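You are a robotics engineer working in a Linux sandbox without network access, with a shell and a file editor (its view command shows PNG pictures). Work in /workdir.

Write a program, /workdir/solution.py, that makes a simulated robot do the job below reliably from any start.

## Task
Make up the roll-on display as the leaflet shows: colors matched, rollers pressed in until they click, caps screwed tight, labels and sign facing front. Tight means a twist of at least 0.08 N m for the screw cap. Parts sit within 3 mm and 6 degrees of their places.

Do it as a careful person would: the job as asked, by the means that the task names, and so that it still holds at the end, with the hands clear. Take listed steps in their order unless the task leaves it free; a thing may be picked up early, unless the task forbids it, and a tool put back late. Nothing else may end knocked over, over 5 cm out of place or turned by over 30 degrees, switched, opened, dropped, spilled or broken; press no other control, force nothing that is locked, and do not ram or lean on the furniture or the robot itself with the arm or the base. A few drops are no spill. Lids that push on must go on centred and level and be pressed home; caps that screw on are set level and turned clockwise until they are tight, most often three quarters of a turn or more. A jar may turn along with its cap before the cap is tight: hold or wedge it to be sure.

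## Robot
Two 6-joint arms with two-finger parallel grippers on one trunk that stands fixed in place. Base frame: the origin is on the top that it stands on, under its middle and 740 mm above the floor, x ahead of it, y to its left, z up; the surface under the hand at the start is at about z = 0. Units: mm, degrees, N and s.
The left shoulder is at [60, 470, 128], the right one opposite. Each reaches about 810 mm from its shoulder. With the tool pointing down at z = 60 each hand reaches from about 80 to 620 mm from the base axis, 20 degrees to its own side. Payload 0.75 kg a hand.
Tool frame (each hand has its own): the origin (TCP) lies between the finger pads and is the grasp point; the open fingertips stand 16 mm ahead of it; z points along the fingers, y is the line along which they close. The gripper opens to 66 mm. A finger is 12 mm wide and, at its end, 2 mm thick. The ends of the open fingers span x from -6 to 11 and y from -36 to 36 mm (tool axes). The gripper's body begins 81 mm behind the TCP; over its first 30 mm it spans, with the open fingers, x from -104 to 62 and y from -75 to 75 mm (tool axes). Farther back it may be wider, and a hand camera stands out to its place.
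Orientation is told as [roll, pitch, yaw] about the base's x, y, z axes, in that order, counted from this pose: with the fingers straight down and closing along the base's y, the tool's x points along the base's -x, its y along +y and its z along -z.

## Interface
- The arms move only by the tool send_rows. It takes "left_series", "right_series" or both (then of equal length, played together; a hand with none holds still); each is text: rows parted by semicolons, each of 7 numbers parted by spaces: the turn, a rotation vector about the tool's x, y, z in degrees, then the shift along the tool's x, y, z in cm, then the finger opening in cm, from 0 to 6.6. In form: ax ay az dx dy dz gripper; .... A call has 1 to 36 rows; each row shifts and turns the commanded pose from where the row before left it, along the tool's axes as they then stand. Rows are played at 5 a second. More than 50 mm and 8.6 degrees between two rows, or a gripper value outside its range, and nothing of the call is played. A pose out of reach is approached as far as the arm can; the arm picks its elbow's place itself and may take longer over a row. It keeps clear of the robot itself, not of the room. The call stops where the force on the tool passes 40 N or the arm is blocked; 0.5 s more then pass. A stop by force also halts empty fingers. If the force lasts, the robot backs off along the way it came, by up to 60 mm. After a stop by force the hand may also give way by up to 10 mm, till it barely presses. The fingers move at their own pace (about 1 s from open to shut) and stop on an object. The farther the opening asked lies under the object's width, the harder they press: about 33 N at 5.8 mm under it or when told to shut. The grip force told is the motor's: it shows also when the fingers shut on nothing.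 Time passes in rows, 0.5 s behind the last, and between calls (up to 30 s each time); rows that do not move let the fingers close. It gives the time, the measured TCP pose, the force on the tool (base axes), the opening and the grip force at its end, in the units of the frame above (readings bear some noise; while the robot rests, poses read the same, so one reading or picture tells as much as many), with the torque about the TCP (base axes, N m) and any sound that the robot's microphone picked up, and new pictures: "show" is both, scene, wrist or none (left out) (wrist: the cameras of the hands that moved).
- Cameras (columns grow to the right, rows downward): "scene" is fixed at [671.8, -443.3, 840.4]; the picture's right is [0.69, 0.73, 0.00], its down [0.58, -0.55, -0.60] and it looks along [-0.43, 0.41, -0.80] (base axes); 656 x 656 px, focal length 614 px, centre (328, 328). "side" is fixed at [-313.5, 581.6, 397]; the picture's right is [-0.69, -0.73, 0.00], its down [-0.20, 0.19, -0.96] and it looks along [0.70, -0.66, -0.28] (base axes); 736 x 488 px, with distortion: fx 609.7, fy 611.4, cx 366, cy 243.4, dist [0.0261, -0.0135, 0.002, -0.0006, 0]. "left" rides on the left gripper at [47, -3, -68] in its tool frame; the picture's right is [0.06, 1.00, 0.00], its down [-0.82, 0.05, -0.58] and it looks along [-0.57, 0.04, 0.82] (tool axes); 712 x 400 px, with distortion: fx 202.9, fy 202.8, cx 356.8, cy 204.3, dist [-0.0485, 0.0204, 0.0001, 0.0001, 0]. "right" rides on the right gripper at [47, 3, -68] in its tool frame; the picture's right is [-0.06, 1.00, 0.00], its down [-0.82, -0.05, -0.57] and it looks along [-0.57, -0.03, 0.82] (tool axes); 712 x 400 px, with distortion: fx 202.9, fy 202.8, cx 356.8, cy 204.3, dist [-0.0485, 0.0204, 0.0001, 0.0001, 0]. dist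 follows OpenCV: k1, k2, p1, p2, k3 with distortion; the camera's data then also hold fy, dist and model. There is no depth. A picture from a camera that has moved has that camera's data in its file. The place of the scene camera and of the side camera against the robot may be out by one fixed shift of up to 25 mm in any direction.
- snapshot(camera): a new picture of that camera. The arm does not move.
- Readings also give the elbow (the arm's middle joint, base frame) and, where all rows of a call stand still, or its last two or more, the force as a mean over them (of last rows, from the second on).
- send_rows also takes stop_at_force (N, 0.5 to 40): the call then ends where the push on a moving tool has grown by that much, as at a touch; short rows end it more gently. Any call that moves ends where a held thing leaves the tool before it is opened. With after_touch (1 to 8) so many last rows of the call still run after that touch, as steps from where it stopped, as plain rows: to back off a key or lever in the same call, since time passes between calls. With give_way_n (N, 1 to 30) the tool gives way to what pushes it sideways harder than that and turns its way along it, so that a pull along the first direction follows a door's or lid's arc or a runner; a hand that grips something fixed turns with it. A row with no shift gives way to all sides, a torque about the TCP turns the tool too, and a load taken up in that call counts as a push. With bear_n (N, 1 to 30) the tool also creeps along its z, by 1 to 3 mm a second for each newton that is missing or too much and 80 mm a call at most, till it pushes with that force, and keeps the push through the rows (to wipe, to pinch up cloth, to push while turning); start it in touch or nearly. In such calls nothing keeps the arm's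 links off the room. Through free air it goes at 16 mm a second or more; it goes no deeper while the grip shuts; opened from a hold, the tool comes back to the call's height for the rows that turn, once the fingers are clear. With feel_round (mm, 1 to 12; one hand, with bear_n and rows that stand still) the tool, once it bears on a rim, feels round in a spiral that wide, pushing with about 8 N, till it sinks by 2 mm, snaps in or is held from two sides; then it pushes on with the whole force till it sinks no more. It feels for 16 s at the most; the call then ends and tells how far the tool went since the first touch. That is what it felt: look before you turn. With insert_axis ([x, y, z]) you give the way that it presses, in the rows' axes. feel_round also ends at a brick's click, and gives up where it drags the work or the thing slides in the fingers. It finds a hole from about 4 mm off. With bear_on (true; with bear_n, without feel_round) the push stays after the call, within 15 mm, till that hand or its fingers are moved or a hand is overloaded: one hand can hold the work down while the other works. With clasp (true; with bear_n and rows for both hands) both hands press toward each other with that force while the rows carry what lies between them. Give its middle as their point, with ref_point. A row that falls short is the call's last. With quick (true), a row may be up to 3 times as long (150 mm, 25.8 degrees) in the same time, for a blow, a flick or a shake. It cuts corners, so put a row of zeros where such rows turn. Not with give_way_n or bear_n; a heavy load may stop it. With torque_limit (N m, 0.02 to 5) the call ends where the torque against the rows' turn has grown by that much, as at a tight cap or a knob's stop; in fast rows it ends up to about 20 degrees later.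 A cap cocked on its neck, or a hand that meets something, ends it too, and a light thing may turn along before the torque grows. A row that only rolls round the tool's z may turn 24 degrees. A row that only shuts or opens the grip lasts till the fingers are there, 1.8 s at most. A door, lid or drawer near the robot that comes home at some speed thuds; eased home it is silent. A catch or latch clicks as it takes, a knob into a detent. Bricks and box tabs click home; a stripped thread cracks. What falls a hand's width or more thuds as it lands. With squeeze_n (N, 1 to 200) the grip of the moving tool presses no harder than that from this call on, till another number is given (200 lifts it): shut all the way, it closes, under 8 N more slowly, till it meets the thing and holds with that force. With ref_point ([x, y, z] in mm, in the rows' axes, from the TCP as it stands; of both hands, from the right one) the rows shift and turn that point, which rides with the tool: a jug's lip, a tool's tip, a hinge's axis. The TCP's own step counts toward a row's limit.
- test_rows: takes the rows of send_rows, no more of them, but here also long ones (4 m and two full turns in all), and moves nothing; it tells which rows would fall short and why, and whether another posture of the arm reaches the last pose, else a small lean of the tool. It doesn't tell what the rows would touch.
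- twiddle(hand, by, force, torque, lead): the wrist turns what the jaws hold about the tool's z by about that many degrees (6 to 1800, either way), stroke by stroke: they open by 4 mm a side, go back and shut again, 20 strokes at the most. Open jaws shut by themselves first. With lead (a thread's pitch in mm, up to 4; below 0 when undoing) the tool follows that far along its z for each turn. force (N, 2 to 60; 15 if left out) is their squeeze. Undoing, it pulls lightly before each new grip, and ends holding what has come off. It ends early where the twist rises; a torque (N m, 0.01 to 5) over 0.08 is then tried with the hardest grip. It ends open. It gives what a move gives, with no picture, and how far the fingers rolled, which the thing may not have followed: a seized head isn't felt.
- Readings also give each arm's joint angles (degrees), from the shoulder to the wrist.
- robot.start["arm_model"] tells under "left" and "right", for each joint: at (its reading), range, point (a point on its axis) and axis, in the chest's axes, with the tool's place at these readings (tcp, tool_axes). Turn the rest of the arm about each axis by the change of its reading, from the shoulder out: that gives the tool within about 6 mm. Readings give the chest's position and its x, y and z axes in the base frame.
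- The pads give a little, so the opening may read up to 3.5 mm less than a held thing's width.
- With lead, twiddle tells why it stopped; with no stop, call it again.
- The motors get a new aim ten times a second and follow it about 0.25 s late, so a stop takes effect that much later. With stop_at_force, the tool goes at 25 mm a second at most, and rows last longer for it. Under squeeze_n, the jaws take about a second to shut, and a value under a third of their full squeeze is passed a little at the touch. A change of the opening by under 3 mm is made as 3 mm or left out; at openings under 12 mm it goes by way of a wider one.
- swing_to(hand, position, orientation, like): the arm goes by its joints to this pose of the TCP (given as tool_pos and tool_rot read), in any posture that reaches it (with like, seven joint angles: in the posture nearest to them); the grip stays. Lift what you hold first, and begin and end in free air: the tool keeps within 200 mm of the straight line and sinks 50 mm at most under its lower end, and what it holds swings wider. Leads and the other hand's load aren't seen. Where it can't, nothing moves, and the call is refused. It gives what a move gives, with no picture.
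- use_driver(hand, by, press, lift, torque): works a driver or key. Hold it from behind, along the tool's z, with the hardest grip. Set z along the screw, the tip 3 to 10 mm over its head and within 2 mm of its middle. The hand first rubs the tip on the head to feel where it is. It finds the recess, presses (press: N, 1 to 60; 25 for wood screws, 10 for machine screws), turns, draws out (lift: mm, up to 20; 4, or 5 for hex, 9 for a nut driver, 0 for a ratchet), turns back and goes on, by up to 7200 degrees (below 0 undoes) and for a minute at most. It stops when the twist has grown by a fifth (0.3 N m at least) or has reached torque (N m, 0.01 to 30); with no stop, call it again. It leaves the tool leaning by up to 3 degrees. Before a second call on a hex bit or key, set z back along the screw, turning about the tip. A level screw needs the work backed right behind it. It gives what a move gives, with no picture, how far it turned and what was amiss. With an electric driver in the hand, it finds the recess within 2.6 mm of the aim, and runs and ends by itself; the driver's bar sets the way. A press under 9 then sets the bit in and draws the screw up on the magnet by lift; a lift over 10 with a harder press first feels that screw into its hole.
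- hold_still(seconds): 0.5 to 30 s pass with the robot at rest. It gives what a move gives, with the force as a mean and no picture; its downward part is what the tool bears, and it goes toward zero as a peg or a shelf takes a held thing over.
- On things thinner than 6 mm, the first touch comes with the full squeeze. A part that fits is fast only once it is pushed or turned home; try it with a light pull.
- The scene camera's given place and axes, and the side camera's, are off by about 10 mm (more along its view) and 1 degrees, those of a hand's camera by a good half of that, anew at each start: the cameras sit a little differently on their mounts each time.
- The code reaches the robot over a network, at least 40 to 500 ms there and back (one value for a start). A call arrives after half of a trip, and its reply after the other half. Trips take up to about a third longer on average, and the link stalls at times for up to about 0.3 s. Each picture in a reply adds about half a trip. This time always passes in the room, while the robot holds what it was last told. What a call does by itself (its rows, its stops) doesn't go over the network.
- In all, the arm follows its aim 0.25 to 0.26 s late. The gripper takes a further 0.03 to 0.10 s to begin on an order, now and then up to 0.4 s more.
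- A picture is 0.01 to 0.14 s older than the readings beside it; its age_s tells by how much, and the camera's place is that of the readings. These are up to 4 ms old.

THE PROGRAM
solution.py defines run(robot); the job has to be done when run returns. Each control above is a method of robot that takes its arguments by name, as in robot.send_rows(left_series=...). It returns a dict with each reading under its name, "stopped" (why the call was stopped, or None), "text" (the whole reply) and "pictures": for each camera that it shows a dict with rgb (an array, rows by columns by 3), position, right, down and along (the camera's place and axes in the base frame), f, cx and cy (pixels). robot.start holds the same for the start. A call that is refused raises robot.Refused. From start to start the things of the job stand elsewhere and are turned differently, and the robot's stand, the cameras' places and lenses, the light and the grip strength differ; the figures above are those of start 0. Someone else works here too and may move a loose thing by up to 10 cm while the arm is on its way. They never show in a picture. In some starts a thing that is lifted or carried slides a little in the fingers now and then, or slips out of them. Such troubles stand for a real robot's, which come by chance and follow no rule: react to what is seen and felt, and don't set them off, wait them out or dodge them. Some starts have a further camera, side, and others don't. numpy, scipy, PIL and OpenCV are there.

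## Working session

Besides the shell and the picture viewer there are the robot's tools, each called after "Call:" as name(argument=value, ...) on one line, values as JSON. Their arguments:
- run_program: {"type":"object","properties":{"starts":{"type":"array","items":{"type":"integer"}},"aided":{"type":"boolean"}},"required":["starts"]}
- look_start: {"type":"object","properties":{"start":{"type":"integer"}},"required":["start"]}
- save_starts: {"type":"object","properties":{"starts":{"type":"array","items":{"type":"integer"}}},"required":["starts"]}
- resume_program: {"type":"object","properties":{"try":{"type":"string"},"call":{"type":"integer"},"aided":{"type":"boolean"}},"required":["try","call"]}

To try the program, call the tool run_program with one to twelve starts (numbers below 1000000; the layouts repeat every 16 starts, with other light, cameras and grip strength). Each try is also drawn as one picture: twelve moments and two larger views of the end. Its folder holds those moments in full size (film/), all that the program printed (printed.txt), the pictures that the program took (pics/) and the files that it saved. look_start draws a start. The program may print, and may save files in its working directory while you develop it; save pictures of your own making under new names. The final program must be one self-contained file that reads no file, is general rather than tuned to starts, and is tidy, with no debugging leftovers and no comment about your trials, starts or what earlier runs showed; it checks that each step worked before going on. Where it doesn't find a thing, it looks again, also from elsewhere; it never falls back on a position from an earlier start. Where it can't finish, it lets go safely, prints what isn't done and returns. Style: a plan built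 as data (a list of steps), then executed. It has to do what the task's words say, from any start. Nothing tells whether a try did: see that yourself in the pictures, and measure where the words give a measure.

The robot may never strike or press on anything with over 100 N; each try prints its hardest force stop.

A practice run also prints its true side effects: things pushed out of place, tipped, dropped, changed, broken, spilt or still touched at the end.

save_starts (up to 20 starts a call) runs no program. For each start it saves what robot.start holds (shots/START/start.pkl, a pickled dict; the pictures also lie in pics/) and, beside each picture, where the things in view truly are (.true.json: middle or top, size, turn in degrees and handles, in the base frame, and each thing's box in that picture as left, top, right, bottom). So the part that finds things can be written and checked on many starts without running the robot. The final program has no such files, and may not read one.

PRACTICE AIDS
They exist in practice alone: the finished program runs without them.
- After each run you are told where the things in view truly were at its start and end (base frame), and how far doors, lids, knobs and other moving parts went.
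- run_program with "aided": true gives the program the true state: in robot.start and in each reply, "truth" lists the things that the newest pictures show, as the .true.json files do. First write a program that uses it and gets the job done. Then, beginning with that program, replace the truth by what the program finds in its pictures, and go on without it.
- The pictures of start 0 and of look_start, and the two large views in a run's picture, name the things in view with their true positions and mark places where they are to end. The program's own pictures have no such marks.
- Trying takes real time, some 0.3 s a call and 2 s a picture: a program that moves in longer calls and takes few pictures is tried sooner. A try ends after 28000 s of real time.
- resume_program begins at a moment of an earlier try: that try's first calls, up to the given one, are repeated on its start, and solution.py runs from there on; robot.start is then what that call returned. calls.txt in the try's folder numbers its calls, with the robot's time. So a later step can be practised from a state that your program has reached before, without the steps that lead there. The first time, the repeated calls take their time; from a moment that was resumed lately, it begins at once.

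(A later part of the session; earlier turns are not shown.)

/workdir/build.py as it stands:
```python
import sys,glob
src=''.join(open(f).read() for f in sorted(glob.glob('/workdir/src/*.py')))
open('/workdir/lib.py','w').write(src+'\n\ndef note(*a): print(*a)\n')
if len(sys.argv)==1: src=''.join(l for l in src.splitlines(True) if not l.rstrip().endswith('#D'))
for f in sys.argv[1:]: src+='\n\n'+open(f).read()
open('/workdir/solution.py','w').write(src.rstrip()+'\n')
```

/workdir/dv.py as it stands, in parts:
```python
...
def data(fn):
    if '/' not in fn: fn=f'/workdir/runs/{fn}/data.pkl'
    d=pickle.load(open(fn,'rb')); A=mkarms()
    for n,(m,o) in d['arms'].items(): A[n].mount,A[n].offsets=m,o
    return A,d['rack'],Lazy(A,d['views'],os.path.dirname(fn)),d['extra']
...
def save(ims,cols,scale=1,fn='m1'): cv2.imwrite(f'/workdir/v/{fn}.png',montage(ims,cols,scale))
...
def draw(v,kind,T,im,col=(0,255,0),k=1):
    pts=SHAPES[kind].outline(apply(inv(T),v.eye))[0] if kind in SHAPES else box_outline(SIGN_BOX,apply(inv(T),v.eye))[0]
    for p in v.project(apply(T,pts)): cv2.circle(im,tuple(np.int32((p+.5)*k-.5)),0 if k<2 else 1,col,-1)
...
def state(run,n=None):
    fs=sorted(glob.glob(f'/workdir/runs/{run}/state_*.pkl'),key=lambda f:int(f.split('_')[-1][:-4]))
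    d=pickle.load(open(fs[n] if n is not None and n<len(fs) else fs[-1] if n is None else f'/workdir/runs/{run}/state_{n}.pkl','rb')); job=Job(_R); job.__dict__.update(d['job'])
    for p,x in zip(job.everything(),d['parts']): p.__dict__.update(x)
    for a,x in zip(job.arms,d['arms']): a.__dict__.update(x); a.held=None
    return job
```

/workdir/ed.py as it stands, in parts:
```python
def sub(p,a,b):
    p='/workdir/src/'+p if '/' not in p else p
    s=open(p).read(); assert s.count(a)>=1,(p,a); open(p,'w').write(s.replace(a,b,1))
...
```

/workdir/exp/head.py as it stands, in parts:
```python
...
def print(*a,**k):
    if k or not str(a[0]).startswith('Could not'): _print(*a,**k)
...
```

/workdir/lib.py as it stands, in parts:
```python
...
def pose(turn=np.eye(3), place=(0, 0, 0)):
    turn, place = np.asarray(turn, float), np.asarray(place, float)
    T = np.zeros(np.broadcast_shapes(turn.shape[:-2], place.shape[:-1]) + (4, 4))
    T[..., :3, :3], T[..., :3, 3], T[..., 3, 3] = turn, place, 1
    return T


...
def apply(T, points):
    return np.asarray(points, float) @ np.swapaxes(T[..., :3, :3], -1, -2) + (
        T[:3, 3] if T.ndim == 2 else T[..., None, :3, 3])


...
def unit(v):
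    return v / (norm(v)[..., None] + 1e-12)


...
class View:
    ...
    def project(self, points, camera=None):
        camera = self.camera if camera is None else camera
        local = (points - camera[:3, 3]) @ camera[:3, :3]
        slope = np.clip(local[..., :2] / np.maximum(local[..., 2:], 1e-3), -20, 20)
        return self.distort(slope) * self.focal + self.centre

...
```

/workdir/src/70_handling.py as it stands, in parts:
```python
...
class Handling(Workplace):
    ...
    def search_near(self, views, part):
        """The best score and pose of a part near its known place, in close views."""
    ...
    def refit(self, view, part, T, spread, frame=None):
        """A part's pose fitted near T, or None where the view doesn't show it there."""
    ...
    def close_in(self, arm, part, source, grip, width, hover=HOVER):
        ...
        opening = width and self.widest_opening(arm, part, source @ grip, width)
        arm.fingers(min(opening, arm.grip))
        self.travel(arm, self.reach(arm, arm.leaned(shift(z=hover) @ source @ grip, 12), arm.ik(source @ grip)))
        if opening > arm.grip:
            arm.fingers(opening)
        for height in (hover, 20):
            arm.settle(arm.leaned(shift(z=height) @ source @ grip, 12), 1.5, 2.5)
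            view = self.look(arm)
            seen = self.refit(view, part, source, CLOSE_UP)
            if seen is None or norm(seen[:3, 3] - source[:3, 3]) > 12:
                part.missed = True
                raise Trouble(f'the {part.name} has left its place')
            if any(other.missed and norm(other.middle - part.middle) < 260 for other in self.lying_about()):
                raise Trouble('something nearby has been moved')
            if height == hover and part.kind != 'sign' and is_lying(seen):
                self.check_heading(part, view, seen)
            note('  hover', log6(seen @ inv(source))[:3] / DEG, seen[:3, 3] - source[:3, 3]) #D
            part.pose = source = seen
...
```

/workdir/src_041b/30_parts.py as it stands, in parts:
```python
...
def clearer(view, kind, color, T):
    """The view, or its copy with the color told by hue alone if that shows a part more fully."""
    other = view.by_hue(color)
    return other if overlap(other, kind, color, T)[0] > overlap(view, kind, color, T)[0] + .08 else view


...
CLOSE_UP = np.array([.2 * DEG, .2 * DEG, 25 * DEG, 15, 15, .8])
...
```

View /workdir/v/m1.png

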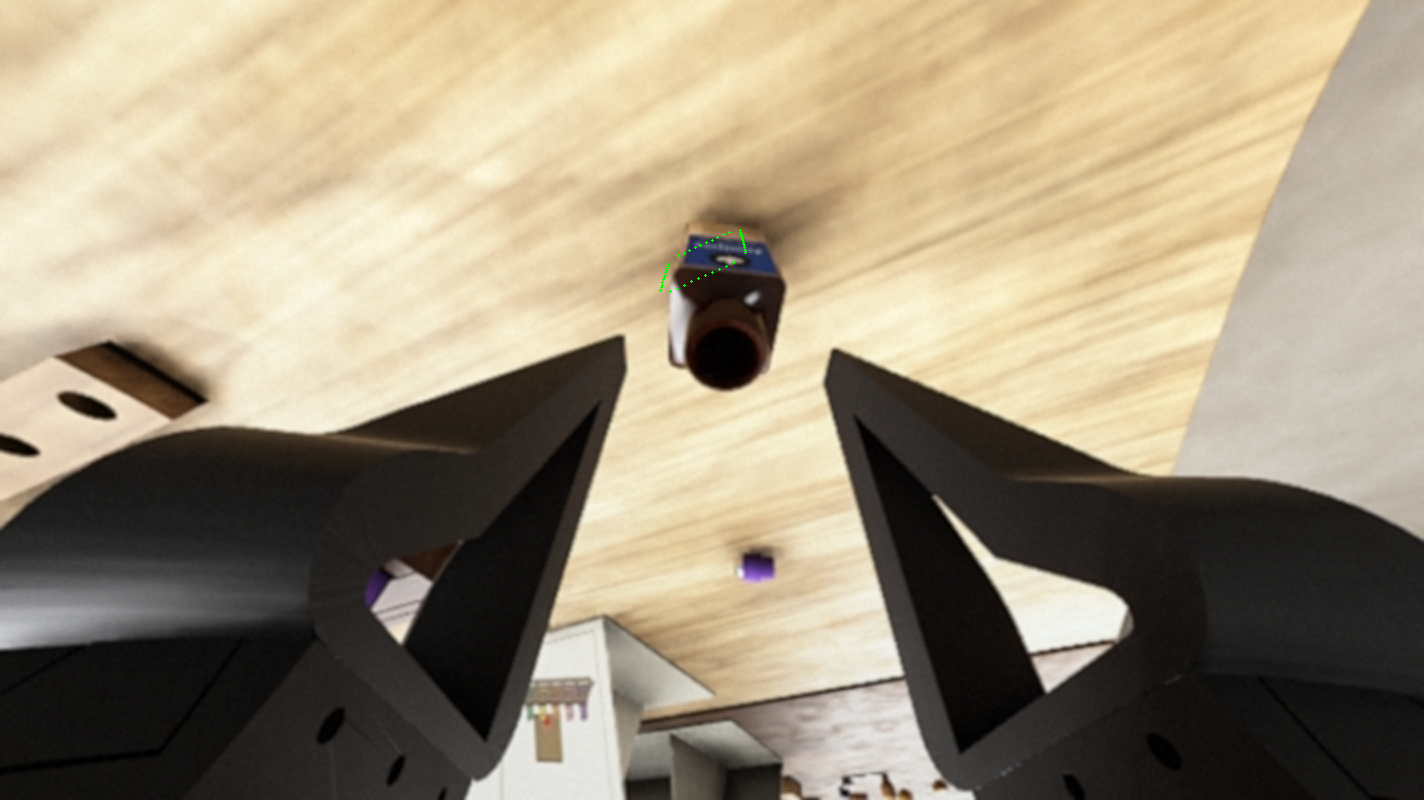

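```bash
cd /workdir && grep -n "def fit_part" -A12 src/30_parts.py; grep -n "def agreement" -A14 src/30_parts.py; grep -n "def overlap" -A22 src/30_parts.py;  grep -n "^CLOSE_UP\|^IN_RACK\|^RESTING\|^IN_HAND" src/*.py; sed -n 238,256p src/70_handling.py; cat > t1.py <<'EOF'
from dv import *
A,rack,V,extra=data('043_start56')
job=state('041_start56',206)
p=job.parts['bottle',5]
print(p.pose[:3,3], np.degrees(np.arctan2(p.pose[1,0],p.pose[0,0])))
vs=[V[10],V[11]]
s,T=job.search_near([clearer(v,'bottle',5,p.pose) for v in vs],p)
print(s,T[:3,3], np.degrees(np.arctan2(T[1,0],T[0,0])))
v=V[12]
p.pose=T
print(job.refit(v,p,T,CLOSE_UP))
s,T2=job.search_near([v],p); print(s,T2[:3,3], np.degrees(np.arctan2(T2[1,0],T2[0,0])))
ims=[]
for v in vs+[V[12]]:
    im=np.ascontiguousarray(cv2.resize(np.ascontiguousarray(v.rgb[...,::-1]),None,fx=4,fy=4,interpolation=cv2.INTER_CUBIC))
    draw(v,'bottle',T,im,k=4); draw(v,'bottle',T2,im,(0,0,255),k=4)
    c=np.int32(v.project(apply(T,Z*38))*4); ims.append(im[max(c[1]-220,0):c[1]+220,c[0]-220:c[0]+220].copy())
save(ims,3)
EOF
timeout 200 python3 t1.py
```

```text
222:def fit_part(views, kind, color, T, spread=ON_TABLE, frame=None, reaches=(5, 2.5, 1.2, 1)):
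223-    if frame is None:
224-        frame = pose(place=middle_of(kind, T))
225-        spread = spread * [1, 1, 1 if kind == 'bottle' or is_lying(T) else .004, 1, 1, 1]
226-    return fit_pose(views, lambda view, now, reach: measure_outline(view, kind, color, now, reach),
227-                    T, frame, spread, reaches)
228-
229-
230-def best_views(views, kind, color, T, count):
231-    scores = [np.prod(np.power(overlap(view, kind, color, T), (1, .5))) for view in views]
232-    return [views[i] for i in np.argsort(scores)[::-1][:count] if scores[i] > 0]
233-
234-
154:def agreement(views, kind, color, T):
155-    """Overlap in the better views; a part may be hidden behind another one in the rest."""
156-    scores = np.array([overlap(view, kind, color, T) for view in views], float).reshape(-1, 2)
157-    scores = scores[scores[:, 1] >= 25]
158-    if not len(scores):
159-        return 0.0
160-    weights = np.sqrt(scores[:, 1]) * (.15 + scores[:, 0])
161-    return weights @ scores[:, 0] / (weights.sum() + 1.5)
162-
163-
164-EDGE_BIAS = .18  # pixels by which a colored outline shows too far in
165-
166-
167-def measure_outline(view, kind, color, T, reach):
168-    """Where the part's colored outline is found in a view, within reach mm of the pose."""
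123:def overlap(view, kind, color, T):
124-    """How well a pose matches the color in a view (0 to 1), and the pixels that say so."""
125-    local = apply(inv(T), view.eye)
126-    if (T[:3, 3] - view.eye) @ view.camera[:3, 2] < 25:
127-        return 0, 0
128-    faces = [view.project(apply(T, face)) for face in OUTLINES[kind].faces(local)]
129-    if not faces:
130-        return 0, 0
131-    pixels = np.vstack(faces)
132-    margin = 2 + .15 * np.ptp(pixels, axis=0).min()
133-    (x0, y0), (x1, y1) = np.int32(np.clip([pixels.min(0) - margin, pixels.max(0) + margin + 1], 0, view.size))
134-    if x1 <= x0 or y1 <= y0:
135-        return 0, 0
136-    classes = view.classes[y0:y1, x0:x1]
137-    drawn = np.zeros(classes.shape, np.uint8)
138-    layers = [(1, face) for face in faces] + [
139-        (mark, view.project(apply(T, face)))
140-        for mark, group in ((0, OUTLINES[kind].covers(local)), (2, OUTLINES[kind].unsure(local))) for face in group]
141-    for mark, face in layers:
142-        inset = face.mean(0) + (face - face.mean(0)) * (1 - .45 / max(norm(face - face.mean(0)).mean(), 1))
143-        cv2.fillConvexPoly(drawn, cv2.convexHull(np.int32(np.clip(inset - (x0, y0), -9999, 9999) * 16)), mark, shift=4)
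144-    drawn, seen = (drawn == 1) & (classes != HIDDEN), (classes == color) & (drawn != 2)
145-    return (drawn & seen).sum() / max((drawn | seen).sum(), 1), drawn.sum()
src/30_parts.py:190:CLOSE_UP = np.array([.2 * DEG, .2 * DEG, 25 * DEG, 15, 15, .8])
src/30_parts.py:192:IN_HAND = np.array([.4 * DEG, .8 * DEG, .4 * DEG, 2, .3, .35])  # z along the line of sight
src/30_parts.py:194:IN_RACK = np.array([.1 * DEG, .1 * DEG, .5 * DEG, 2.5, 2.5, 1])
            elif kind != 'bottle':
                return True
            else:
                shares = logo_shares(aligned, color)
                note('logo', shares) #D
                unseen = np.isnan(shares)
                if np.nan_to_num(shares).max() > .35 or unseen.sum() == 1:
                    part.pose = part.pose @ Bottle.sides[np.where(unseen, .35, shares).argmax()]
                    return True
                if is_lying(part.pose):
                    return False
                wanted = -(part.pose @ Bottle.sides)[unseen | ~unseen.any(), :3, 0]
            views.append(self.look_round(part, lambda d: -5 * np.clip(d @ wanted.T, 0, .65).sum(1), views))
            part.views.append(views[-1])
        raise Trouble(f'it is not clear which way the {part.name} faces')

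    def refit(self, view, part, T, spread, frame=None):
        """A part's pose fitted near T, or None where the view doesn't show it there."""
        if part.kind == 'sign':
[286.33 377.08   0.55] 58.453408580697726
locate juniper bottle 2 [(np.float64(0.75), array([287.4, 376.2,  39.2]), np.False_), (np.float64(0.75), array([287.4, 376.2,  39.2]), np.False_)]
0.753996958678539 [288.16 376.3    1.22] 62.12155862534965
  refit juniper bottle 9 0.61
None
locate juniper bottle 1 [(np.float64(0.39), array([287.4, 376.2,  39.2]), np.False_), (np.float64(0.03), array([258.8, 386.2,  40.3]), np.False_)]
0.3879314985449644 [288.16 376.3    1.22] 62.12155862534965
```

View /workdir/v/m1.png

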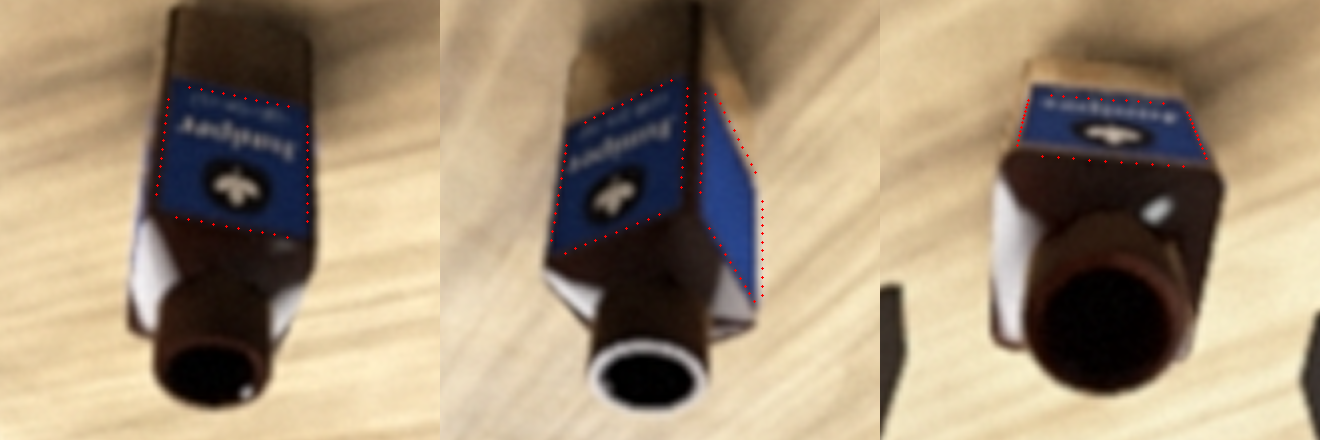

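```bash
cd /workdir && cat > p1.py <<'EOF'
from ed import *
sub('70_handling.py', """            seen = self.refit(view, part, source, CLOSE_UP)
            if seen is None or norm""", """            starts = pose(place=np.outer((0, 2, -2), unit((view.eye - part.middle) * [1, 1, 0]))) @ source
            seen = next((T for T in (self.refit(view, part, T, CLOSE_UP) for T in starts) if T is not None), None)
            if seen is None or norm""")
EOF
python3 p1.py && python3 build.py exp/head.py && cat > t1.py <<'EOF'
from dv import *
A,rack,V,extra=data('043_start56')
job=state('041_start56',206)
p=job.parts['bottle',5]
vs=[V[10],V[11]]
s,T=job.search_near([clearer(v,'bottle',5,p.pose) for v in vs],p)
v=V[12]
p.pose=T
for S in pose(place=np.outer((0, 2, -2), unit((v.eye - p.middle) * [1, 1, 0]))) @ T:
    r=job.refit(v,p,S,CLOSE_UP); print(None if r is None else (r[:3,3],np.degrees(np.arctan2(r[1,0],r[0,0]))))
EOF
timeout 200 python3 t1.py; grep -h "^TROUBLE" runs/03[78]_*/out.txt runs/04[01]_*/out.txt | sed 's/.*| //; s/lavender\|rose\|orange\|lemon\|mint\|juniper/X/g' | cut -c1-90 | sort | uniq -c | sort -rn | head -30
```

```text
locate juniper bottle 2 [(np.float64(0.75), array([287.4, 376.2,  39.2]), np.False_), (np.float64(0.75), array([287.4, 376.2,  39.2]), np.False_)]
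  refit juniper bottle 9 0.61
None
  refit juniper bottle 15 0.64
(array([287.79, 375.89,   1.43]), np.float64(61.56409562887217))
  refit juniper bottle 12 0.66
(array([287.77, 376.14,   1.55]), np.float64(60.6318753146497))
     51 TROUBLE in recovery the right arm refuses: it found no way there; nothing moved
     21 the X plug has left its place
     14 the X bottle has left its place
     11 TROUBLE in recovery the sign does not go into its place
      8 the right arm refuses: it found no way there; nothing moved
      8 the right arm falls short
      8 the X bottle is not to be found
      7 there is no place to look from
      7 TROUBLE in recovery the sign does not go down into the slot
      6 the grip on the X plug is not right
      6 the X cap has left its place
      6 a hand is not free
      3 the sign is not to be found
      3 the left arm falls short
      3 something nearby has been moved
      2 the left arm was stopped: stopped in row 8 (left hand): the held thing left the tool; the 
      2 the X plug lies otherwise than it seemed to
      2 the X bottle is not seen in the fingers
      1 the sign does not go into its place
      1 the right arm was stopped: stopped in row 4 (right hand): the held thing left the tool; th
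      1 the right arm cannot reach along its line
      1 the left arm was stopped: stopped in row 9 (left hand): the held thing left the tool; the 
      1 the left arm was stopped: stopped in row 14 (left hand): the held thing left the tool; the
      1 the left arm was stopped: stopped in row 11 (left hand): the held thing left the tool; the
      1 the X bottle has slid down and hangs by its neck
      1 the X bottle does not go down into its pocket
      1 the X bottle does not face front
      1 it is not clear which way the X bottle faces
```

```bash
cd /workdir && grep -c "in recovery the right arm refuses" runs/0[34]*/out.txt | grep -v ":0"; python3 build.py exp/head.py
```

```text
runs/038_start39/out.txt:51
```

Call:
run_program(starts=[62,64,65,66,67,68,69,70,71,72,73,75])

```text
start 62: the program ran to its end; ended at 2121 s after 1242 calls; force stops 0; side effects: none; picture: runs/044_start62/film.png
truly, at the start (base frame, mm): lavender oil bottle middle [326.0, 238.0, 38.0], turned 74.0 degrees; rose oil bottle middle [311.0, 326.0, 38.0], turned -36.0 degrees; orange oil bottle middle [392.0, 230.0, 38.0], turned 75.0 degrees; lemon oil bottle middle [524.0, 177.0, 38.0], turned 34.0 degrees; mint oil bottle middle [524.0, 362.0, 38.0], turned 32.0 degrees; juniper oil bottle middle [501.0, 57.0, 38.0], turned -33.0 degrees; wooden sign middle [514.0, -385.0, 76.0], turned -101.0 degrees; roller plug middle [441.0, -273.0, 9.0], turned -74.0 degrees; screw cap middle [433.0, -407.0, 17.0], turned -88.0 degrees; roller plug middle [165.0, -137.0, 9.0], turned 148.0 degrees; screw cap middle [220.0, -450.0, 14.0], turned -145.0 degrees; roller plug middle [479.0, -32.0, 9.0], turned 89.0 degrees; screw cap middle [382.0, -391.0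, 14.0], turned 153.0 degrees; roller plug middle [329.0, 4.0, 9.0], turned 19.0 degrees; screw cap middle [422.0, -520.0, 17.0], turned -118.0 degrees; roller plug middle [476.0, -90.0, 9.0], turned -43.0 degrees
truly, at the end (base frame, mm): lavender oil bottle middle [400.0, 65.0, 46.0], turned -92.0 degrees; rose oil bottle middle [400.0, 7.0, 46.0], turned -93.0 degrees; orange oil bottle middle [400.0, -51.0, 46.0], turned -93.0 degrees; lemon oil bottle middle [400.0, -109.0, 46.0], turned -91.0 degrees; mint oil bottle middle [400.0, -167.0, 46.0], turned -91.0 degrees; juniper oil bottle middle [400.0, -225.0, 46.0], turned -92.0 degrees; wooden sign middle [445.0, -80.0, 78.0], turned -90.0 degrees; screw cap middle [400.0, 65.0, 90.0], turned 164.0 degrees; roller plug middle [400.0, 7.0, 89.0], turned -145.0 degrees; screw cap middle [400.0, 7.0, 90.0], turned -18.0 degrees; roller plug middle [400.0, -51.0, 89.0], turned -87.0 degrees; screw cap middle [400.0, -51.0, 90.0], turned -17.0 degrees; roller plug middle [400.0, -109.0, 89.0], turned 178.0 degrees; screw cap middle [400.0, -109.0, 90.0], turned 16.0 degrees; roller plug middle [400.0, -167.0, 89.0], turned -141.0 degrees; screw cap middle [400.0, -167.0, 90.0], turned 76.0 degrees
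The display is made up.

start 64: the program ran to its end; ended at 1931 s after 1141 calls; force stops 0; side effects: none; picture: runs/044_start64/film.png
truly, at the start (base frame, mm): lavender oil bottle middle [389.0, 362.0, 38.0], turned -126.0 degrees; rose oil bottle middle [455.0, 13.0, 38.0], turned -28.0 degrees; orange oil bottle middle [214.0, 190.0, 38.0], turned 60.0 degrees; lemon oil bottle middle [252.0, 262.0, 38.0], turned 94.0 degrees; mint oil bottle middle [318.0, 281.0, 38.0], turned -136.0 degrees; juniper oil bottle middle [498.0, 329.0, 38.0], turned 65.0 degrees; wooden sign middle [431.0, -367.0, 76.0], turned -83.0 degrees; roller plug middle [92.0, -247.0, 9.0], turned 52.0 degrees; screw cap middle [344.0, -364.0, 17.0], turned -128.0 degrees; roller plug middle [279.0, -177.0, 9.0], turned -29.0 degrees; screw cap middle [142.0, -363.0, 17.0], turned -100.0 degrees; roller plug middle [388.0, 196.0, 9.0], turned -7.0 degrees; screw cap middle [249.0, -263.0, 17.0], turned -86.0 degrees; roller plug middle [463.0, 144.0, 9.0], turned -138.0 degrees; screw cap middle [307.0, -447.0, 17.0], turned -125.0 degrees; roller plug middle [457.0, -81.0, 9.0], turned 33.0 degrees
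truly, at the end (base frame, mm): lavender oil bottle middle [350.0, 115.0, 46.0], turned -91.0 degrees; rose oil bottle middle [350.0, 57.0, 46.0], turned -93.0 degrees; orange oil bottle middle [350.0, -1.0, 46.0], turned -93.0 degrees; lemon oil bottle middle [350.0, -59.0, 46.0], turned -93.0 degrees; mint oil bottle middle [350.0, -117.0, 46.0], turned -91.0 degrees; juniper oil bottle middle [350.0, -175.0, 46.0], turned -91.0 degrees; wooden sign middle [395.0, -29.0, 78.0], turned -90.0 degrees; roller plug middle [350.0, 115.0, 89.0], turned -179.0 degrees; screw cap middle [350.0, 115.0, 90.0], turned 161.0 degrees; roller plug middle [350.0, 57.0, 89.0], turned -162.0 degrees; screw cap middle [350.0, 57.0, 90.0], turned -42.0 degrees; roller plug middle [350.0, -1.0, 89.0], turned 146.0 degrees; screw cap middle [350.0, -1.0, 90.0], turned 166.0 degrees; roller plug middle [350.0, -59.0, 89.0], turned 170.0 degrees; screw cap middle [350.0, -59.0, 90.0], turned 141.0 degrees; roller plug middle [350.0, -117.0, 89.0], turned -163.0 degrees
The display is made up.

start 65: the program ran to its end; ended at 1863 s after 1102 calls; force stops 0; side effects: none; picture: runs/044_start65/film.png
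truly, at the start (base frame, mm): lavender oil bottle middle [146.0, 16.0, 38.0], turned -143.0 degrees; rose oil bottle middle [161.0, -52.0, 38.0], turned 178.0 degrees; orange oil bottle middle [513.0, 311.0, 38.0], turned -150.0 degrees; lemon oil bottle middle [289.0, 254.0, 38.0], turned -146.0 degrees; mint oil bottle middle [353.0, 264.0, 38.0], turned 153.0 degrees; juniper oil bottle middle [289.0, 396.0, 38.0], turned 120.0 degrees; wooden sign middle [520.0, -329.0, 76.0], turned -101.0 degrees; roller plug middle [423.0, 195.0, 9.0], turned -91.0 degrees; screw cap middle [179.0, -251.0, 17.0], turned -102.0 degrees; roller plug middle [428.0, -269.0, 9.0], turned -7.0 degrees; screw cap middle [173.0, -314.0, 17.0], turned -107.0 degrees; roller plug middle [448.0, -167.0, 9.0], turned 113.0 degrees; screw cap middle [229.0, -283.0, 14.0], turned 91.0 degrees; roller plug middle [329.0, 205.0, 9.0], turned 165.0 degrees; screw cap middle [200.0, -418.0, 17.0], turned -102.0 degrees; roller plug middle [295.0, 150.0, 9.0], turned -179.0 degrees
truly, at the end (base frame, mm): lavender oil bottle middle [350.0, 115.0, 46.0], turned -91.0 degrees; rose oil bottle middle [350.0, 57.0, 46.0], turned -93.0 degrees; orange oil bottle middle [350.0, -1.0, 46.0], turned -93.0 degrees; lemon oil bottle middle [350.0, -59.0, 46.0], turned -93.0 degrees; mint oil bottle middle [349.0, -117.0, 46.0], turned -90.0 degrees; juniper oil bottle middle [350.0, -175.0, 46.0], turned -93.0 degrees; wooden sign middle [395.0, -30.0, 78.0], turned -90.0 degrees; roller plug middle [350.0, 115.0, 89.0], turned 124.0 degrees; screw cap middle [350.0, 115.0, 90.0], turned -177.0 degrees; roller plug middle [350.0, 57.0, 89.0], turned -177.0 degrees; screw cap middle [350.0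, 57.0, 90.0], turned -50.0 degrees; roller plug middle [350.0, -1.0, 89.0], turned -157.0 degrees; screw cap middle [350.0, -1.0, 90.0], turned -16.0 degrees; roller plug middle [350.0, -59.0, 89.0], turned 143.0 degrees; screw cap middle [350.0, -59.0, 90.0], turned 90.0 degrees; roller plug middle [349.0, -117.0, 89.0], turned 161.0 degrees
The display is made up.

start 66: the program ran to its end; ended at 2013 s after 1184 calls; force stops 0; side effects: none; picture: runs/044_start66/film.png
truly, at the start (base frame, mm): lavender oil bottle middle [283.0, 273.0, 38.0], turned 107.0 degrees; rose oil bottle middle [96.0, 13.0, 38.0], turned -15.0 degrees; orange oil bottle middle [453.0, 391.0, 38.0], turned -5.0 degrees; lemon oil bottle middle [204.0, 216.0, 38.0], turned 102.0 degrees; mint oil bottle middle [220.0, 340.0, 38.0], turned 48.0 degrees; juniper oil bottle middle [245.0, 401.0, 38.0], turned -84.0 degrees; wooden sign middle [423.0, -364.0, 76.0], turned -79.0 degrees; roller plug middle [112.0, -96.0, 9.0], turned -37.0 degrees; screw cap middle [340.0, -379.0, 17.0], turned -97.0 degrees; roller plug middle [383.0, -468.0, 9.0], turned -34.0 degrees; screw cap middle [220.0, -452.0, 17.0], turned -99.0 degrees; roller plug middle [443.0, -32.0, 9.0], turned -41.0 degrees; screw cap middle [112.0, -241.0, 17.0], turned -100.0 degrees; roller plug middle [425.0, 212.0, 9.0], turned 154.0 degrees; screw cap middle [271.0, -467.0, 17.0], turned -67.0 degrees; roller plug middle [160.0, -56.0, 9.0], turned 105.0 degrees
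truly, at the end (base frame, mm): lavender oil bottle middle [350.0, 115.0, 46.0], turned -93.0 degrees; rose oil bottle middle [350.0, 57.0, 46.0], turned -93.0 degrees; orange oil bottle middle [350.0, -1.0, 46.0], turned -93.0 degrees; lemon oil bottle middle [350.0, -59.0, 46.0], turned -93.0 degrees; mint oil bottle middle [350.0, -117.0, 46.0], turned -90.0 degrees; juniper oil bottle middle [350.0, -174.0, 46.0], turned -91.0 degrees; wooden sign middle [395.0, -29.0, 78.0], turned -90.0 degrees; roller plug middle [350.0, 115.0, 89.0], turned 143.0 degrees; screw cap middle [350.0, 115.0, 90.0], turned 156.0 degrees; roller plug middle [350.0, 57.0, 89.0], turned -169.0 degrees; screw cap middle [350.0, 57.0, 90.0], turned 3.0 degrees; roller plug middle [350.0, -1.0, 89.0], turned -176.0 degrees; screw cap middle [350.0, -1.0, 90.0], turned -57.0 degrees; roller plug middle [350.0, -59.0, 89.0], turned 39.0 degrees; screw cap middle [350.0, -59.0, 90.0], turned 170.0 degrees; roller plug middle [350.0, -117.0, 89.0], turned -147.0 degrees
The display is made up.

start 67: the program ran to its end; ended at 2712 s after 1364 calls; force stops 0; side effects: none; picture: runs/044_start67/film.png
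truly, at the start (base frame, mm): lavender oil bottle middle [137.0, 2.0, 38.0], turned 15.0 degrees; rose oil bottle middle [483.0, 165.0, 38.0], turned -24.0 degrees; orange oil bottle middle [428.0, 215.0, 38.0], turned -106.0 degrees; lemon oil bottle middle [493.0, 97.0, 38.0], turned -73.0 degrees; mint oil bottle middle [139.0, 137.0, 38.0], turned -99.0 degrees; juniper oil bottle middle [95.0, 229.0, 38.0], turned -100.0 degrees; wooden sign middle [451.0, -340.0, 76.0], turned -94.0 degrees; roller plug middle [162.0, -76.0, 9.0], turned -64.0 degrees; screw cap middle [327.0, -303.0, 17.0], turned -91.0 degrees; roller plug middle [562.0, -331.0, 9.0], turned 1.0 degrees; screw cap middle [210.0, -483.0, 14.0], turned 71.0 degrees; roller plug middle [495.0, -2.0, 9.0], turned -46.0 degrees; screw cap middle [206.0, -246.0, 14.0], turned 46.0 degrees; roller plug middle [331.0, -138.0, 9.0], turned 4.0 degrees; screw cap middle [386.0, -508.0, 17.0], turned -58.0 degrees; roller plug middle [427.0, 136.0, 9.0], turned 58.0 degrees
truly, at the end (base frame, mm): lavender oil bottle middle [400.0, 65.0, 46.0], turned -92.0 degrees; rose oil bottle middle [400.0, 7.0, 46.0], turned -91.0 degrees; orange oil bottle middle [400.0, -51.0, 46.0], turned -92.0 degrees; lemon oil bottle middle [400.0, -108.0, 46.0], turned -91.0 degrees; mint oil bottle middle [400.0, -167.0, 46.0], turned -91.0 degrees; juniper oil bottle middle [400.0, -224.0, 46.0], turned -90.0 degrees; wooden sign middle [445.0, -79.0, 78.0], turned -90.0 degrees; roller plug middle [400.0, 65.0, 89.0], turned 141.0 degrees; screw cap middle [400.0, 65.0, 90.0], turned 177.0 degrees; roller plug middle [400.0, 7.0, 89.0], turned 139.0 degrees; screw cap middle [400.0, 7.0, 90.0], turned 29.0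 degrees; screw cap middle [400.0, -51.0, 90.0], turned 32.0 degrees; roller plug middle [400.0, -108.0, 89.0], turned -178.0 degrees; screw cap middle [400.0, -108.0, 90.0], turned 166.0 degrees; roller plug middle [400.0, -167.0, 89.0], turned -63.0 degrees; screw cap middle [400.0, -167.0, 90.0], turned 0.0 degrees
The display is made up.

start 68: the program ran to its end; ended at 2058 s after 1196 calls; force stops 0; side effects: none; picture: runs/044_start68/film.png
truly, at the start (base frame, mm): lavender oil bottle middle [315.0, 280.0, 38.0], turned 109.0 degrees; rose oil bottle middle [98.0, -91.0, 38.0], turned 149.0 degrees; orange oil bottle middle [388.0, -105.0, 38.0], turned 3.0 degrees; lemon oil bottle middle [161.0, 305.0, 38.0], turned -116.0 degrees; mint oil bottle middle [147.0, 226.0, 38.0], turned -155.0 degrees; juniper oil bottle middle [237.0, 321.0, 38.0], turned 92.0 degrees; wooden sign middle [359.0, -338.0, 76.0], turned -129.0 degrees; roller plug middle [248.0, -122.0, 9.0], turned 84.0 degrees; screw cap middle [381.0, -448.0, 17.0], turned -109.0 degrees; roller plug middle [246.0, -69.0, 9.0], turned -135.0 degrees; screw cap middle [212.0, -527.0, 17.0], turned -116.0 degrees; roller plug middle [191.0, 143.0, 9.0], turned -140.0 degrees; screw cap middle [157.0, -342.0, 14.0], turned 155.0 degrees; roller plug middle [31.0, 248.0, 9.0], turned 7.0 degrees; screw cap middle [304.0, -502.0, 17.0], turned -124.0 degrees; roller plug middle [90.0, 62.0, 9.0], turned 26.0 degrees
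truly, at the end (base frame, mm): lavender oil bottle middle [300.0, 65.0, 46.0], turned -92.0 degrees; rose oil bottle middle [300.0, 7.0, 46.0], turned -92.0 degrees; orange oil bottle middle [300.0, -51.0, 46.0], turned -91.0 degrees; lemon oil bottle middle [300.0, -109.0, 46.0], turned -91.0 degrees; mint oil bottle middle [299.0, -167.0, 46.0], turned -90.0 degrees; juniper oil bottle middle [299.0, -225.0, 46.0], turned -90.0 degrees; wooden sign middle [345.0, -79.0, 78.0], turned -90.0 degrees; roller plug middle [300.0, 65.0, 89.0], turned 124.0 degrees; screw cap middle [300.0, 65.0, 90.0], turned -23.0 degrees; roller plug middle [300.0, 7.0, 89.0], turned -148.0 degrees; screw cap middle [300.0, 7.0, 90.0], turned -149.0 degrees; roller plug middle [300.0, -51.0, 89.0], turned 157.0 degrees; screw cap middle [300.0, -51.0, 90.0], turned 147.0 degrees; roller plug middle [300.0, -109.0, 89.0], turned 154.0 degrees; screw cap middle [300.0, -109.0, 90.0], turned 159.0 degrees; roller plug middle [299.0, -167.0, 89.0], turned -156.0 degrees
The display is made up.

start 69: the program ran to its end; ended at 2012 s after 1189 calls; force stops 0; side effects: none; picture: runs/044_start69/film.png
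truly, at the start (base frame, mm): lavender oil bottle middle [204.0, 78.0, 38.0], turned -11.0 degrees; rose oil bottle middle [203.0, 229.0, 38.0], turned 74.0 degrees; orange oil bottle middle [428.0, 121.0, 38.0], turned -172.0 degrees; lemon oil bottle middle [492.0, 172.0, 38.0], turned -51.0 degrees; mint oil bottle middle [408.0, 229.0, 38.0], turned -115.0 degrees; juniper oil bottle middle [188.0, 171.0, 38.0], turned -7.0 degrees; wooden sign middle [442.0, -399.0, 76.0], turned -115.0 degrees; roller plug middle [296.0, 245.0, 9.0], turned 155.0 degrees; screw cap middle [232.0, -387.0, 17.0], turned -84.0 degrees; roller plug middle [495.0, -227.0, 9.0], turned -176.0 degrees; screw cap middle [196.0, -439.0, 14.0], turned -72.0 degrees; roller plug middle [326.0, -193.0, 9.0], turned -47.0 degrees; screw cap middle [205.0, -267.0, 17.0], turned -72.0 degrees; roller plug middle [334.0, 91.0, 9.0], turned 164.0 degrees; screw cap middle [373.0, -499.0, 17.0], turned -84.0 degrees; roller plug middle [159.0, -316.0, 9.0], turned 152.0 degrees
truly, at the end (base frame, mm): lavender oil bottle middle [400.0, 66.0, 46.0], turned -90.0 degrees; rose oil bottle middle [400.0, 7.0, 46.0], turned -93.0 degrees; orange oil bottle middle [400.0, -51.0, 46.0], turned -90.0 degrees; lemon oil bottle middle [400.0, -109.0, 46.0], turned -91.0 degrees; mint oil bottle middle [400.0, -167.0, 46.0], turned -91.0 degrees; juniper oil bottle middle [400.0, -225.0, 46.0], turned -91.0 degrees; wooden sign middle [445.0, -79.0, 78.0], turned -90.0 degrees; roller plug middle [400.0, 66.0, 89.0], turned 144.0 degrees; screw cap middle [400.0, 66.0, 90.0], turned -24.0 degrees; roller plug middle [400.0, 7.0, 89.0], turned -178.0 degrees; screw cap middle [400.0, 7.0, 90.0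], turned -63.0 degrees; roller plug middle [400.0, -51.0, 89.0], turned -159.0 degrees; screw cap middle [400.0, -51.0, 90.0], turned 19.0 degrees; roller plug middle [400.0, -109.0, 89.0], turned 159.0 degrees; screw cap middle [400.0, -109.0, 90.0], turned -83.0 degrees; screw cap middle [400.0, -167.0, 90.0], turned 94.0 degrees
The display is made up.

start 70: the program ran to its end; ended at 1958 s after 1146 calls; force stops 0; side effects: none; picture: runs/044_start70/film.png
truly, at the start (base frame, mm): lavender oil bottle middle [396.0, 352.0, 38.0], turned -33.0 degrees; rose oil bottle middle [229.0, 309.0, 38.0], turned 103.0 degrees; orange oil bottle middle [134.0, 109.0, 38.0], turned 178.0 degrees; lemon oil bottle middle [330.0, 222.0, 38.0], turned 132.0 degrees; mint oil bottle middle [209.0, 228.0, 38.0], turned 71.0 degrees; juniper oil bottle middle [470.0, 251.0, 38.0], turned -48.0 degrees; wooden sign middle [488.0, -346.0, 76.0], turned -67.0 degrees; roller plug middle [430.0, -53.0, 9.0], turned -117.0 degrees; screw cap middle [345.0, -359.0, 17.0], turned -57.0 degrees; roller plug middle [118.0, -64.0, 9.0], turned -82.0 degrees; screw cap middle [349.0, -493.0, 17.0], turned -64.0 degrees; roller plug middle [296.0, -132.0, 9.0], turned -138.0 degrees; screw cap middle [254.0, -235.0, 17.0], turned -62.0 degrees; roller plug middle [265.0, -37.0, 9.0], turned -26.0 degrees; screw cap middle [402.0, -317.0, 17.0], turned -123.0 degrees; roller plug middle [382.0, -265.0, 9.0], turned -75.0 degrees
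truly, at the end (base frame, mm): lavender oil bottle middle [350.0, 115.0, 46.0], turned -91.0 degrees; rose oil bottle middle [350.0, 57.0, 46.0], turned -92.0 degrees; orange oil bottle middle [350.0, -1.0, 46.0], turned -93.0 degrees; lemon oil bottle middle [350.0, -59.0, 46.0], turned -92.0 degrees; mint oil bottle middle [350.0, -117.0, 46.0], turned -91.0 degrees; juniper oil bottle middle [350.0, -175.0, 46.0], turned -92.0 degrees; wooden sign middle [395.0, -29.0, 78.0], turned -90.0 degrees; roller plug middle [350.0, 115.0, 89.0], turned 124.0 degrees; screw cap middle [350.0, 115.0, 90.0], turned 108.0 degrees; roller plug middle [350.0, 57.0, 89.0], turned 159.0 degrees; screw cap middle [350.0, 57.0, 90.0], turned 174.0 degrees; roller plug middle [350.0, -1.0, 89.0], turned 115.0 degrees; screw cap middle [350.0, -1.0, 90.0], turned 146.0 degrees; roller plug middle [350.0, -59.0, 89.0], turned -155.0 degrees; screw cap middle [350.0, -59.0, 90.0], turned -64.0 degrees; roller plug middle [350.0, -117.0, 89.0], turned -170.0 degrees
The display is made up.

start 71: the program ran to its end; ended at 2304 s after 1150 calls; force stops 0; side effects: none; picture: runs/044_start71/film.png
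truly, at the start (base frame, mm): lavender oil bottle middle [330.0, -80.0, 38.0], turned 103.0 degrees; rose oil bottle middle [471.0, 169.0, 38.0], turned -56.0 degrees; orange oil bottle middle [549.0, 172.0, 38.0], turned 124.0 degrees; lemon oil bottle middle [528.0, 40.0, 38.0], turned 18.0 degrees; mint oil bottle middle [337.0, 19.0, 38.0], turned 53.0 degrees; juniper oil bottle middle [227.0, 341.0, 38.0], turned 102.0 degrees; wooden sign middle [487.0, -402.0, 76.0], turned -73.0 degrees; roller plug middle [192.0, -22.0, 9.0], turned 167.0 degrees; screw cap middle [345.0, -401.0, 17.0], turned -76.0 degrees; roller plug middle [323.0, -226.0, 9.0], turned 167.0 degrees; screw cap middle [197.0, -450.0, 17.0], turned -73.0 degrees; roller plug middle [496.0, -14.0, 9.0], turned -57.0 degrees; screw cap middle [308.0, -310.0, 14.0], turned 59.0 degrees; roller plug middle [325.0, 198.0, 9.0], turned -145.0 degrees; screw cap middle [268.0, -501.0, 14.0], turned -64.0 degrees; roller plug middle [333.0, -132.0, 9.0], turned -178.0 degrees
truly, at the end (base frame, mm): lavender oil bottle middle [400.0, 65.0, 46.0], turned -92.0 degrees; rose oil bottle middle [400.0, 7.0, 46.0], turned -92.0 degrees; orange oil bottle middle [400.0, -51.0, 46.0], turned -92.0 degrees; lemon oil bottle middle [400.0, -109.0, 46.0], turned -92.0 degrees; mint oil bottle middle [400.0, -167.0, 46.0], turned -90.0 degrees; juniper oil bottle middle [400.0, -225.0, 46.0], turned -91.0 degrees; wooden sign middle [445.0, -79.0, 78.0], turned -90.0 degrees; roller plug middle [400.0, 65.0, 89.0], turned 141.0 degrees; screw cap middle [400.0, 65.0, 90.0], turned 73.0 degrees; roller plug middle [400.0, 7.0, 89.0], turned -145.0 degrees; screw cap middle [400.0, 7.0, 90.0],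 turned -105.0 degrees; screw cap middle [400.0, -51.0, 90.0], turned -16.0 degrees; roller plug middle [400.0, -109.0, 89.0], turned 152.0 degrees; screw cap middle [400.0, -109.0, 90.0], turned 83.0 degrees; roller plug middle [400.0, -167.0, 89.0], turned -149.0 degrees; screw cap middle [400.0, -167.0, 90.0], turned 90.0 degrees
The display is made up.

start 72: the program ran to its end; ended at 2064 s after 1197 calls; force stops 0; side effects: none; picture: runs/044_start72/film.png
truly, at the start (base frame, mm): lavender oil bottle middle [189.0, 368.0, 38.0], turned 88.0 degrees; rose oil bottle middle [111.0, 180.0, 38.0], turned 68.0 degrees; orange oil bottle middle [455.0, 45.0, 38.0], turned -162.0 degrees; lemon oil bottle middle [394.0, 495.0, 38.0], turned 75.0 degrees; mint oil bottle middle [445.0, 102.0, 38.0], turned -149.0 degrees; juniper oil bottle middle [287.0, 376.0, 38.0], turned -120.0 degrees; wooden sign middle [400.0, -336.0, 76.0], turned -90.0 degrees; roller plug middle [473.0, 318.0, 9.0], turned -48.0 degrees; screw cap middle [330.0, -351.0, 14.0], turned -93.0 degrees; roller plug middle [157.0, -188.0, 9.0], turned -76.0 degrees; screw cap middle [260.0, -447.0, 17.0], turned -111.0 degrees; roller plug middle [272.0, 11.0, 9.0], turned -78.0 degrees; screw cap middle [167.0, -286.0, 17.0], turned -64.0 degrees; roller plug middle [143.0, 8.0, 9.0], turned 94.0 degrees; screw cap middle [313.0, -429.0, 17.0], turned -59.0 degrees; roller plug middle [455.0, -59.0, 9.0], turned -175.0 degrees
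truly, at the end (base frame, mm): lavender oil bottle middle [350.0, 115.0, 46.0], turned -93.0 degrees; rose oil bottle middle [350.0, 57.0, 46.0], turned -93.0 degrees; orange oil bottle middle [350.0, -1.0, 46.0], turned -92.0 degrees; lemon oil bottle middle [350.0, -59.0, 46.0], turned -93.0 degrees; mint oil bottle middle [350.0, -117.0, 46.0], turned -91.0 degrees; juniper oil bottle middle [350.0, -175.0, 46.0], turned -91.0 degrees; wooden sign middle [395.0, -29.0, 78.0], turned -90.0 degrees; roller plug middle [350.0, 115.0, 89.0], turned 123.0 degrees; screw cap middle [350.0, 115.0, 90.0], turned 31.0 degrees; roller plug middle [350.0, 57.0, 89.0], turned -177.0 degrees; screw cap middle [350.0, 57.0, 90.0], turned -8.0 degrees; roller plug middle [350.0, -1.0, 89.0], turned 159.0 degrees; screw cap middle [350.0, -1.0, 90.0], turned 8.0 degrees; roller plug middle [350.0, -59.0, 89.0], turned -153.0 degrees; screw cap middle [350.0, -59.0, 90.0], turned 178.0 degrees; roller plug middle [350.0, -117.0, 89.0], turned -123.0 degrees
The display is made up.

start 73: the program ran to its end; ended at 2322 s after 1388 calls; force stops 0; side effects: none; picture: runs/044_start73/film.png
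truly, at the start (base frame, mm): lavender oil bottle middle [368.0, 170.0, 38.0], turned 71.0 degrees; rose oil bottle middle [531.0, 153.0, 38.0], turned -140.0 degrees; orange oil bottle middle [275.0, 135.0, 38.0], turned 63.0 degrees; lemon oil bottle middle [498.0, 297.0, 38.0], turned -148.0 degrees; mint oil bottle middle [460.0, 424.0, 38.0], turned -20.0 degrees; juniper oil bottle middle [301.0, 271.0, 38.0], turned 112.0 degrees; wooden sign middle [524.0, -414.0, 76.0], turned -65.0 degrees; roller plug middle [202.0, 185.0, 9.0], turned 148.0 degrees; screw cap middle [247.0, -269.0, 17.0], turned -85.0 degrees; roller plug middle [396.0, 62.0, 22.0], turned 177.0 degrees; screw cap middle [218.0, -466.0, 17.0], turned -103.0 degrees; roller plug middle [476.0, 21.0, 9.0], turned 47.0 degrees; screw cap middle [309.0, -297.0, 14.0], turned 23.0 degrees; roller plug middle [340.0, -150.0, 9.0], turned -87.0 degrees; screw cap middle [414.0, -398.0, 14.0], turned 101.0 degrees; roller plug middle [183.0, -159.0, 9.0], turned 32.0 degrees
truly, at the end (base frame, mm): lavender oil bottle middle [400.0, 65.0, 46.0], turned -92.0 degrees; rose oil bottle middle [400.0, 7.0, 46.0], turned -93.0 degrees; orange oil bottle middle [400.0, -51.0, 46.0], turned -93.0 degrees; lemon oil bottle middle [400.0, -109.0, 46.0], turned -92.0 degrees; mint oil bottle middle [400.0, -167.0, 46.0], turned -91.0 degrees; juniper oil bottle middle [400.0, -225.0, 46.0], turned -93.0 degrees; wooden sign middle [445.0, -80.0, 78.0], turned -90.0 degrees; roller plug middle [400.0, 65.0, 89.0], turned 125.0 degrees; screw cap middle [400.0, 65.0, 90.0], turned -117.0 degrees; screw cap middle [400.0, 7.0, 90.0], turned -77.0 degrees; screw cap middle [400.0, -51.0, 90.0],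 turned -33.0 degrees; roller plug middle [400.0, -109.0, 89.0], turned -164.0 degrees; screw cap middle [400.0, -109.0, 90.0], turned -17.0 degrees; roller plug middle [400.0, -167.0, 89.0], turned -155.0 degrees; screw cap middle [400.0, -167.0, 90.0], turned 108.0 degrees; roller plug middle [400.0, -225.0, 89.0], turned -152.0 degrees
The display is made up.

start 75: the program ran to its end; ended at 2017 s after 1195 calls; force stops 0; side effects: none; picture: runs/044_start75/film.png
truly, at the start (base frame, mm): lavender oil bottle middle [289.0, 206.0, 38.0], turned -11.0 degrees; rose oil bottle middle [120.0, 318.0, 38.0], turned 109.0 degrees; orange oil bottle middle [72.0, 64.0, 38.0], turned 137.0 degrees; lemon oil bottle middle [313.0, 298.0, 38.0], turned -41.0 degrees; mint oil bottle middle [413.0, 268.0, 38.0], turned 39.0 degrees; juniper oil bottle middle [221.0, 204.0, 38.0], turned 108.0 degrees; wooden sign middle [476.0, -413.0, 76.0], turned -98.0 degrees; roller plug middle [277.0, 156.0, 9.0], turned 103.0 degrees; screw cap middle [378.0, -416.0, 17.0], turned -82.0 degrees; roller plug middle [193.0, -78.0, 9.0], turned 133.0 degrees; screw cap middle [208.0, -406.0, 14.0], turned 167.0 degrees; roller plug middle [360.0, 134.0, 9.0], turned 105.0 degrees; screw cap middle [198.0, -217.0, 17.0], turned -80.0 degrees; roller plug middle [524.0, 260.0, 9.0], turned -99.0 degrees; screw cap middle [385.0, -484.0, 14.0], turned 86.0 degrees; roller plug middle [513.0, 62.0, 9.0], turned -57.0 degrees
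truly, at the end (base frame, mm): lavender oil bottle middle [400.0, 65.0, 46.0], turned -92.0 degrees; rose oil bottle middle [400.0, 7.0, 46.0], turned -92.0 degrees; orange oil bottle middle [400.0, -51.0, 46.0], turned -92.0 degrees; lemon oil bottle middle [400.0, -109.0, 46.0], turned -92.0 degrees; mint oil bottle middle [400.0, -167.0, 46.0], turned -91.0 degrees; juniper oil bottle middle [400.0, -225.0, 46.0], turned -92.0 degrees; wooden sign middle [445.0, -80.0, 78.0], turned -90.0 degrees; roller plug middle [400.0, 65.0, 89.0], turned 133.0 degrees; screw cap middle [400.0, 65.0, 90.0], turned -144.0 degrees; roller plug middle [400.0, 7.0, 89.0], turned -151.0 degrees; screw cap middle [400.0, 7.0, 90.0], turned -16.0 degrees; roller plug middle [400.0, -51.0, 89.0], turned 142.0 degrees; screw cap middle [400.0, -51.0, 90.0], turned 98.0 degrees; roller plug middle [400.0, -109.0, 89.0], turned 159.0 degrees; screw cap middle [400.0, -109.0, 90.0], turned -4.0 degrees; roller plug middle [400.0, -167.0, 89.0], turned 140.0 degrees
The display is made up.
```

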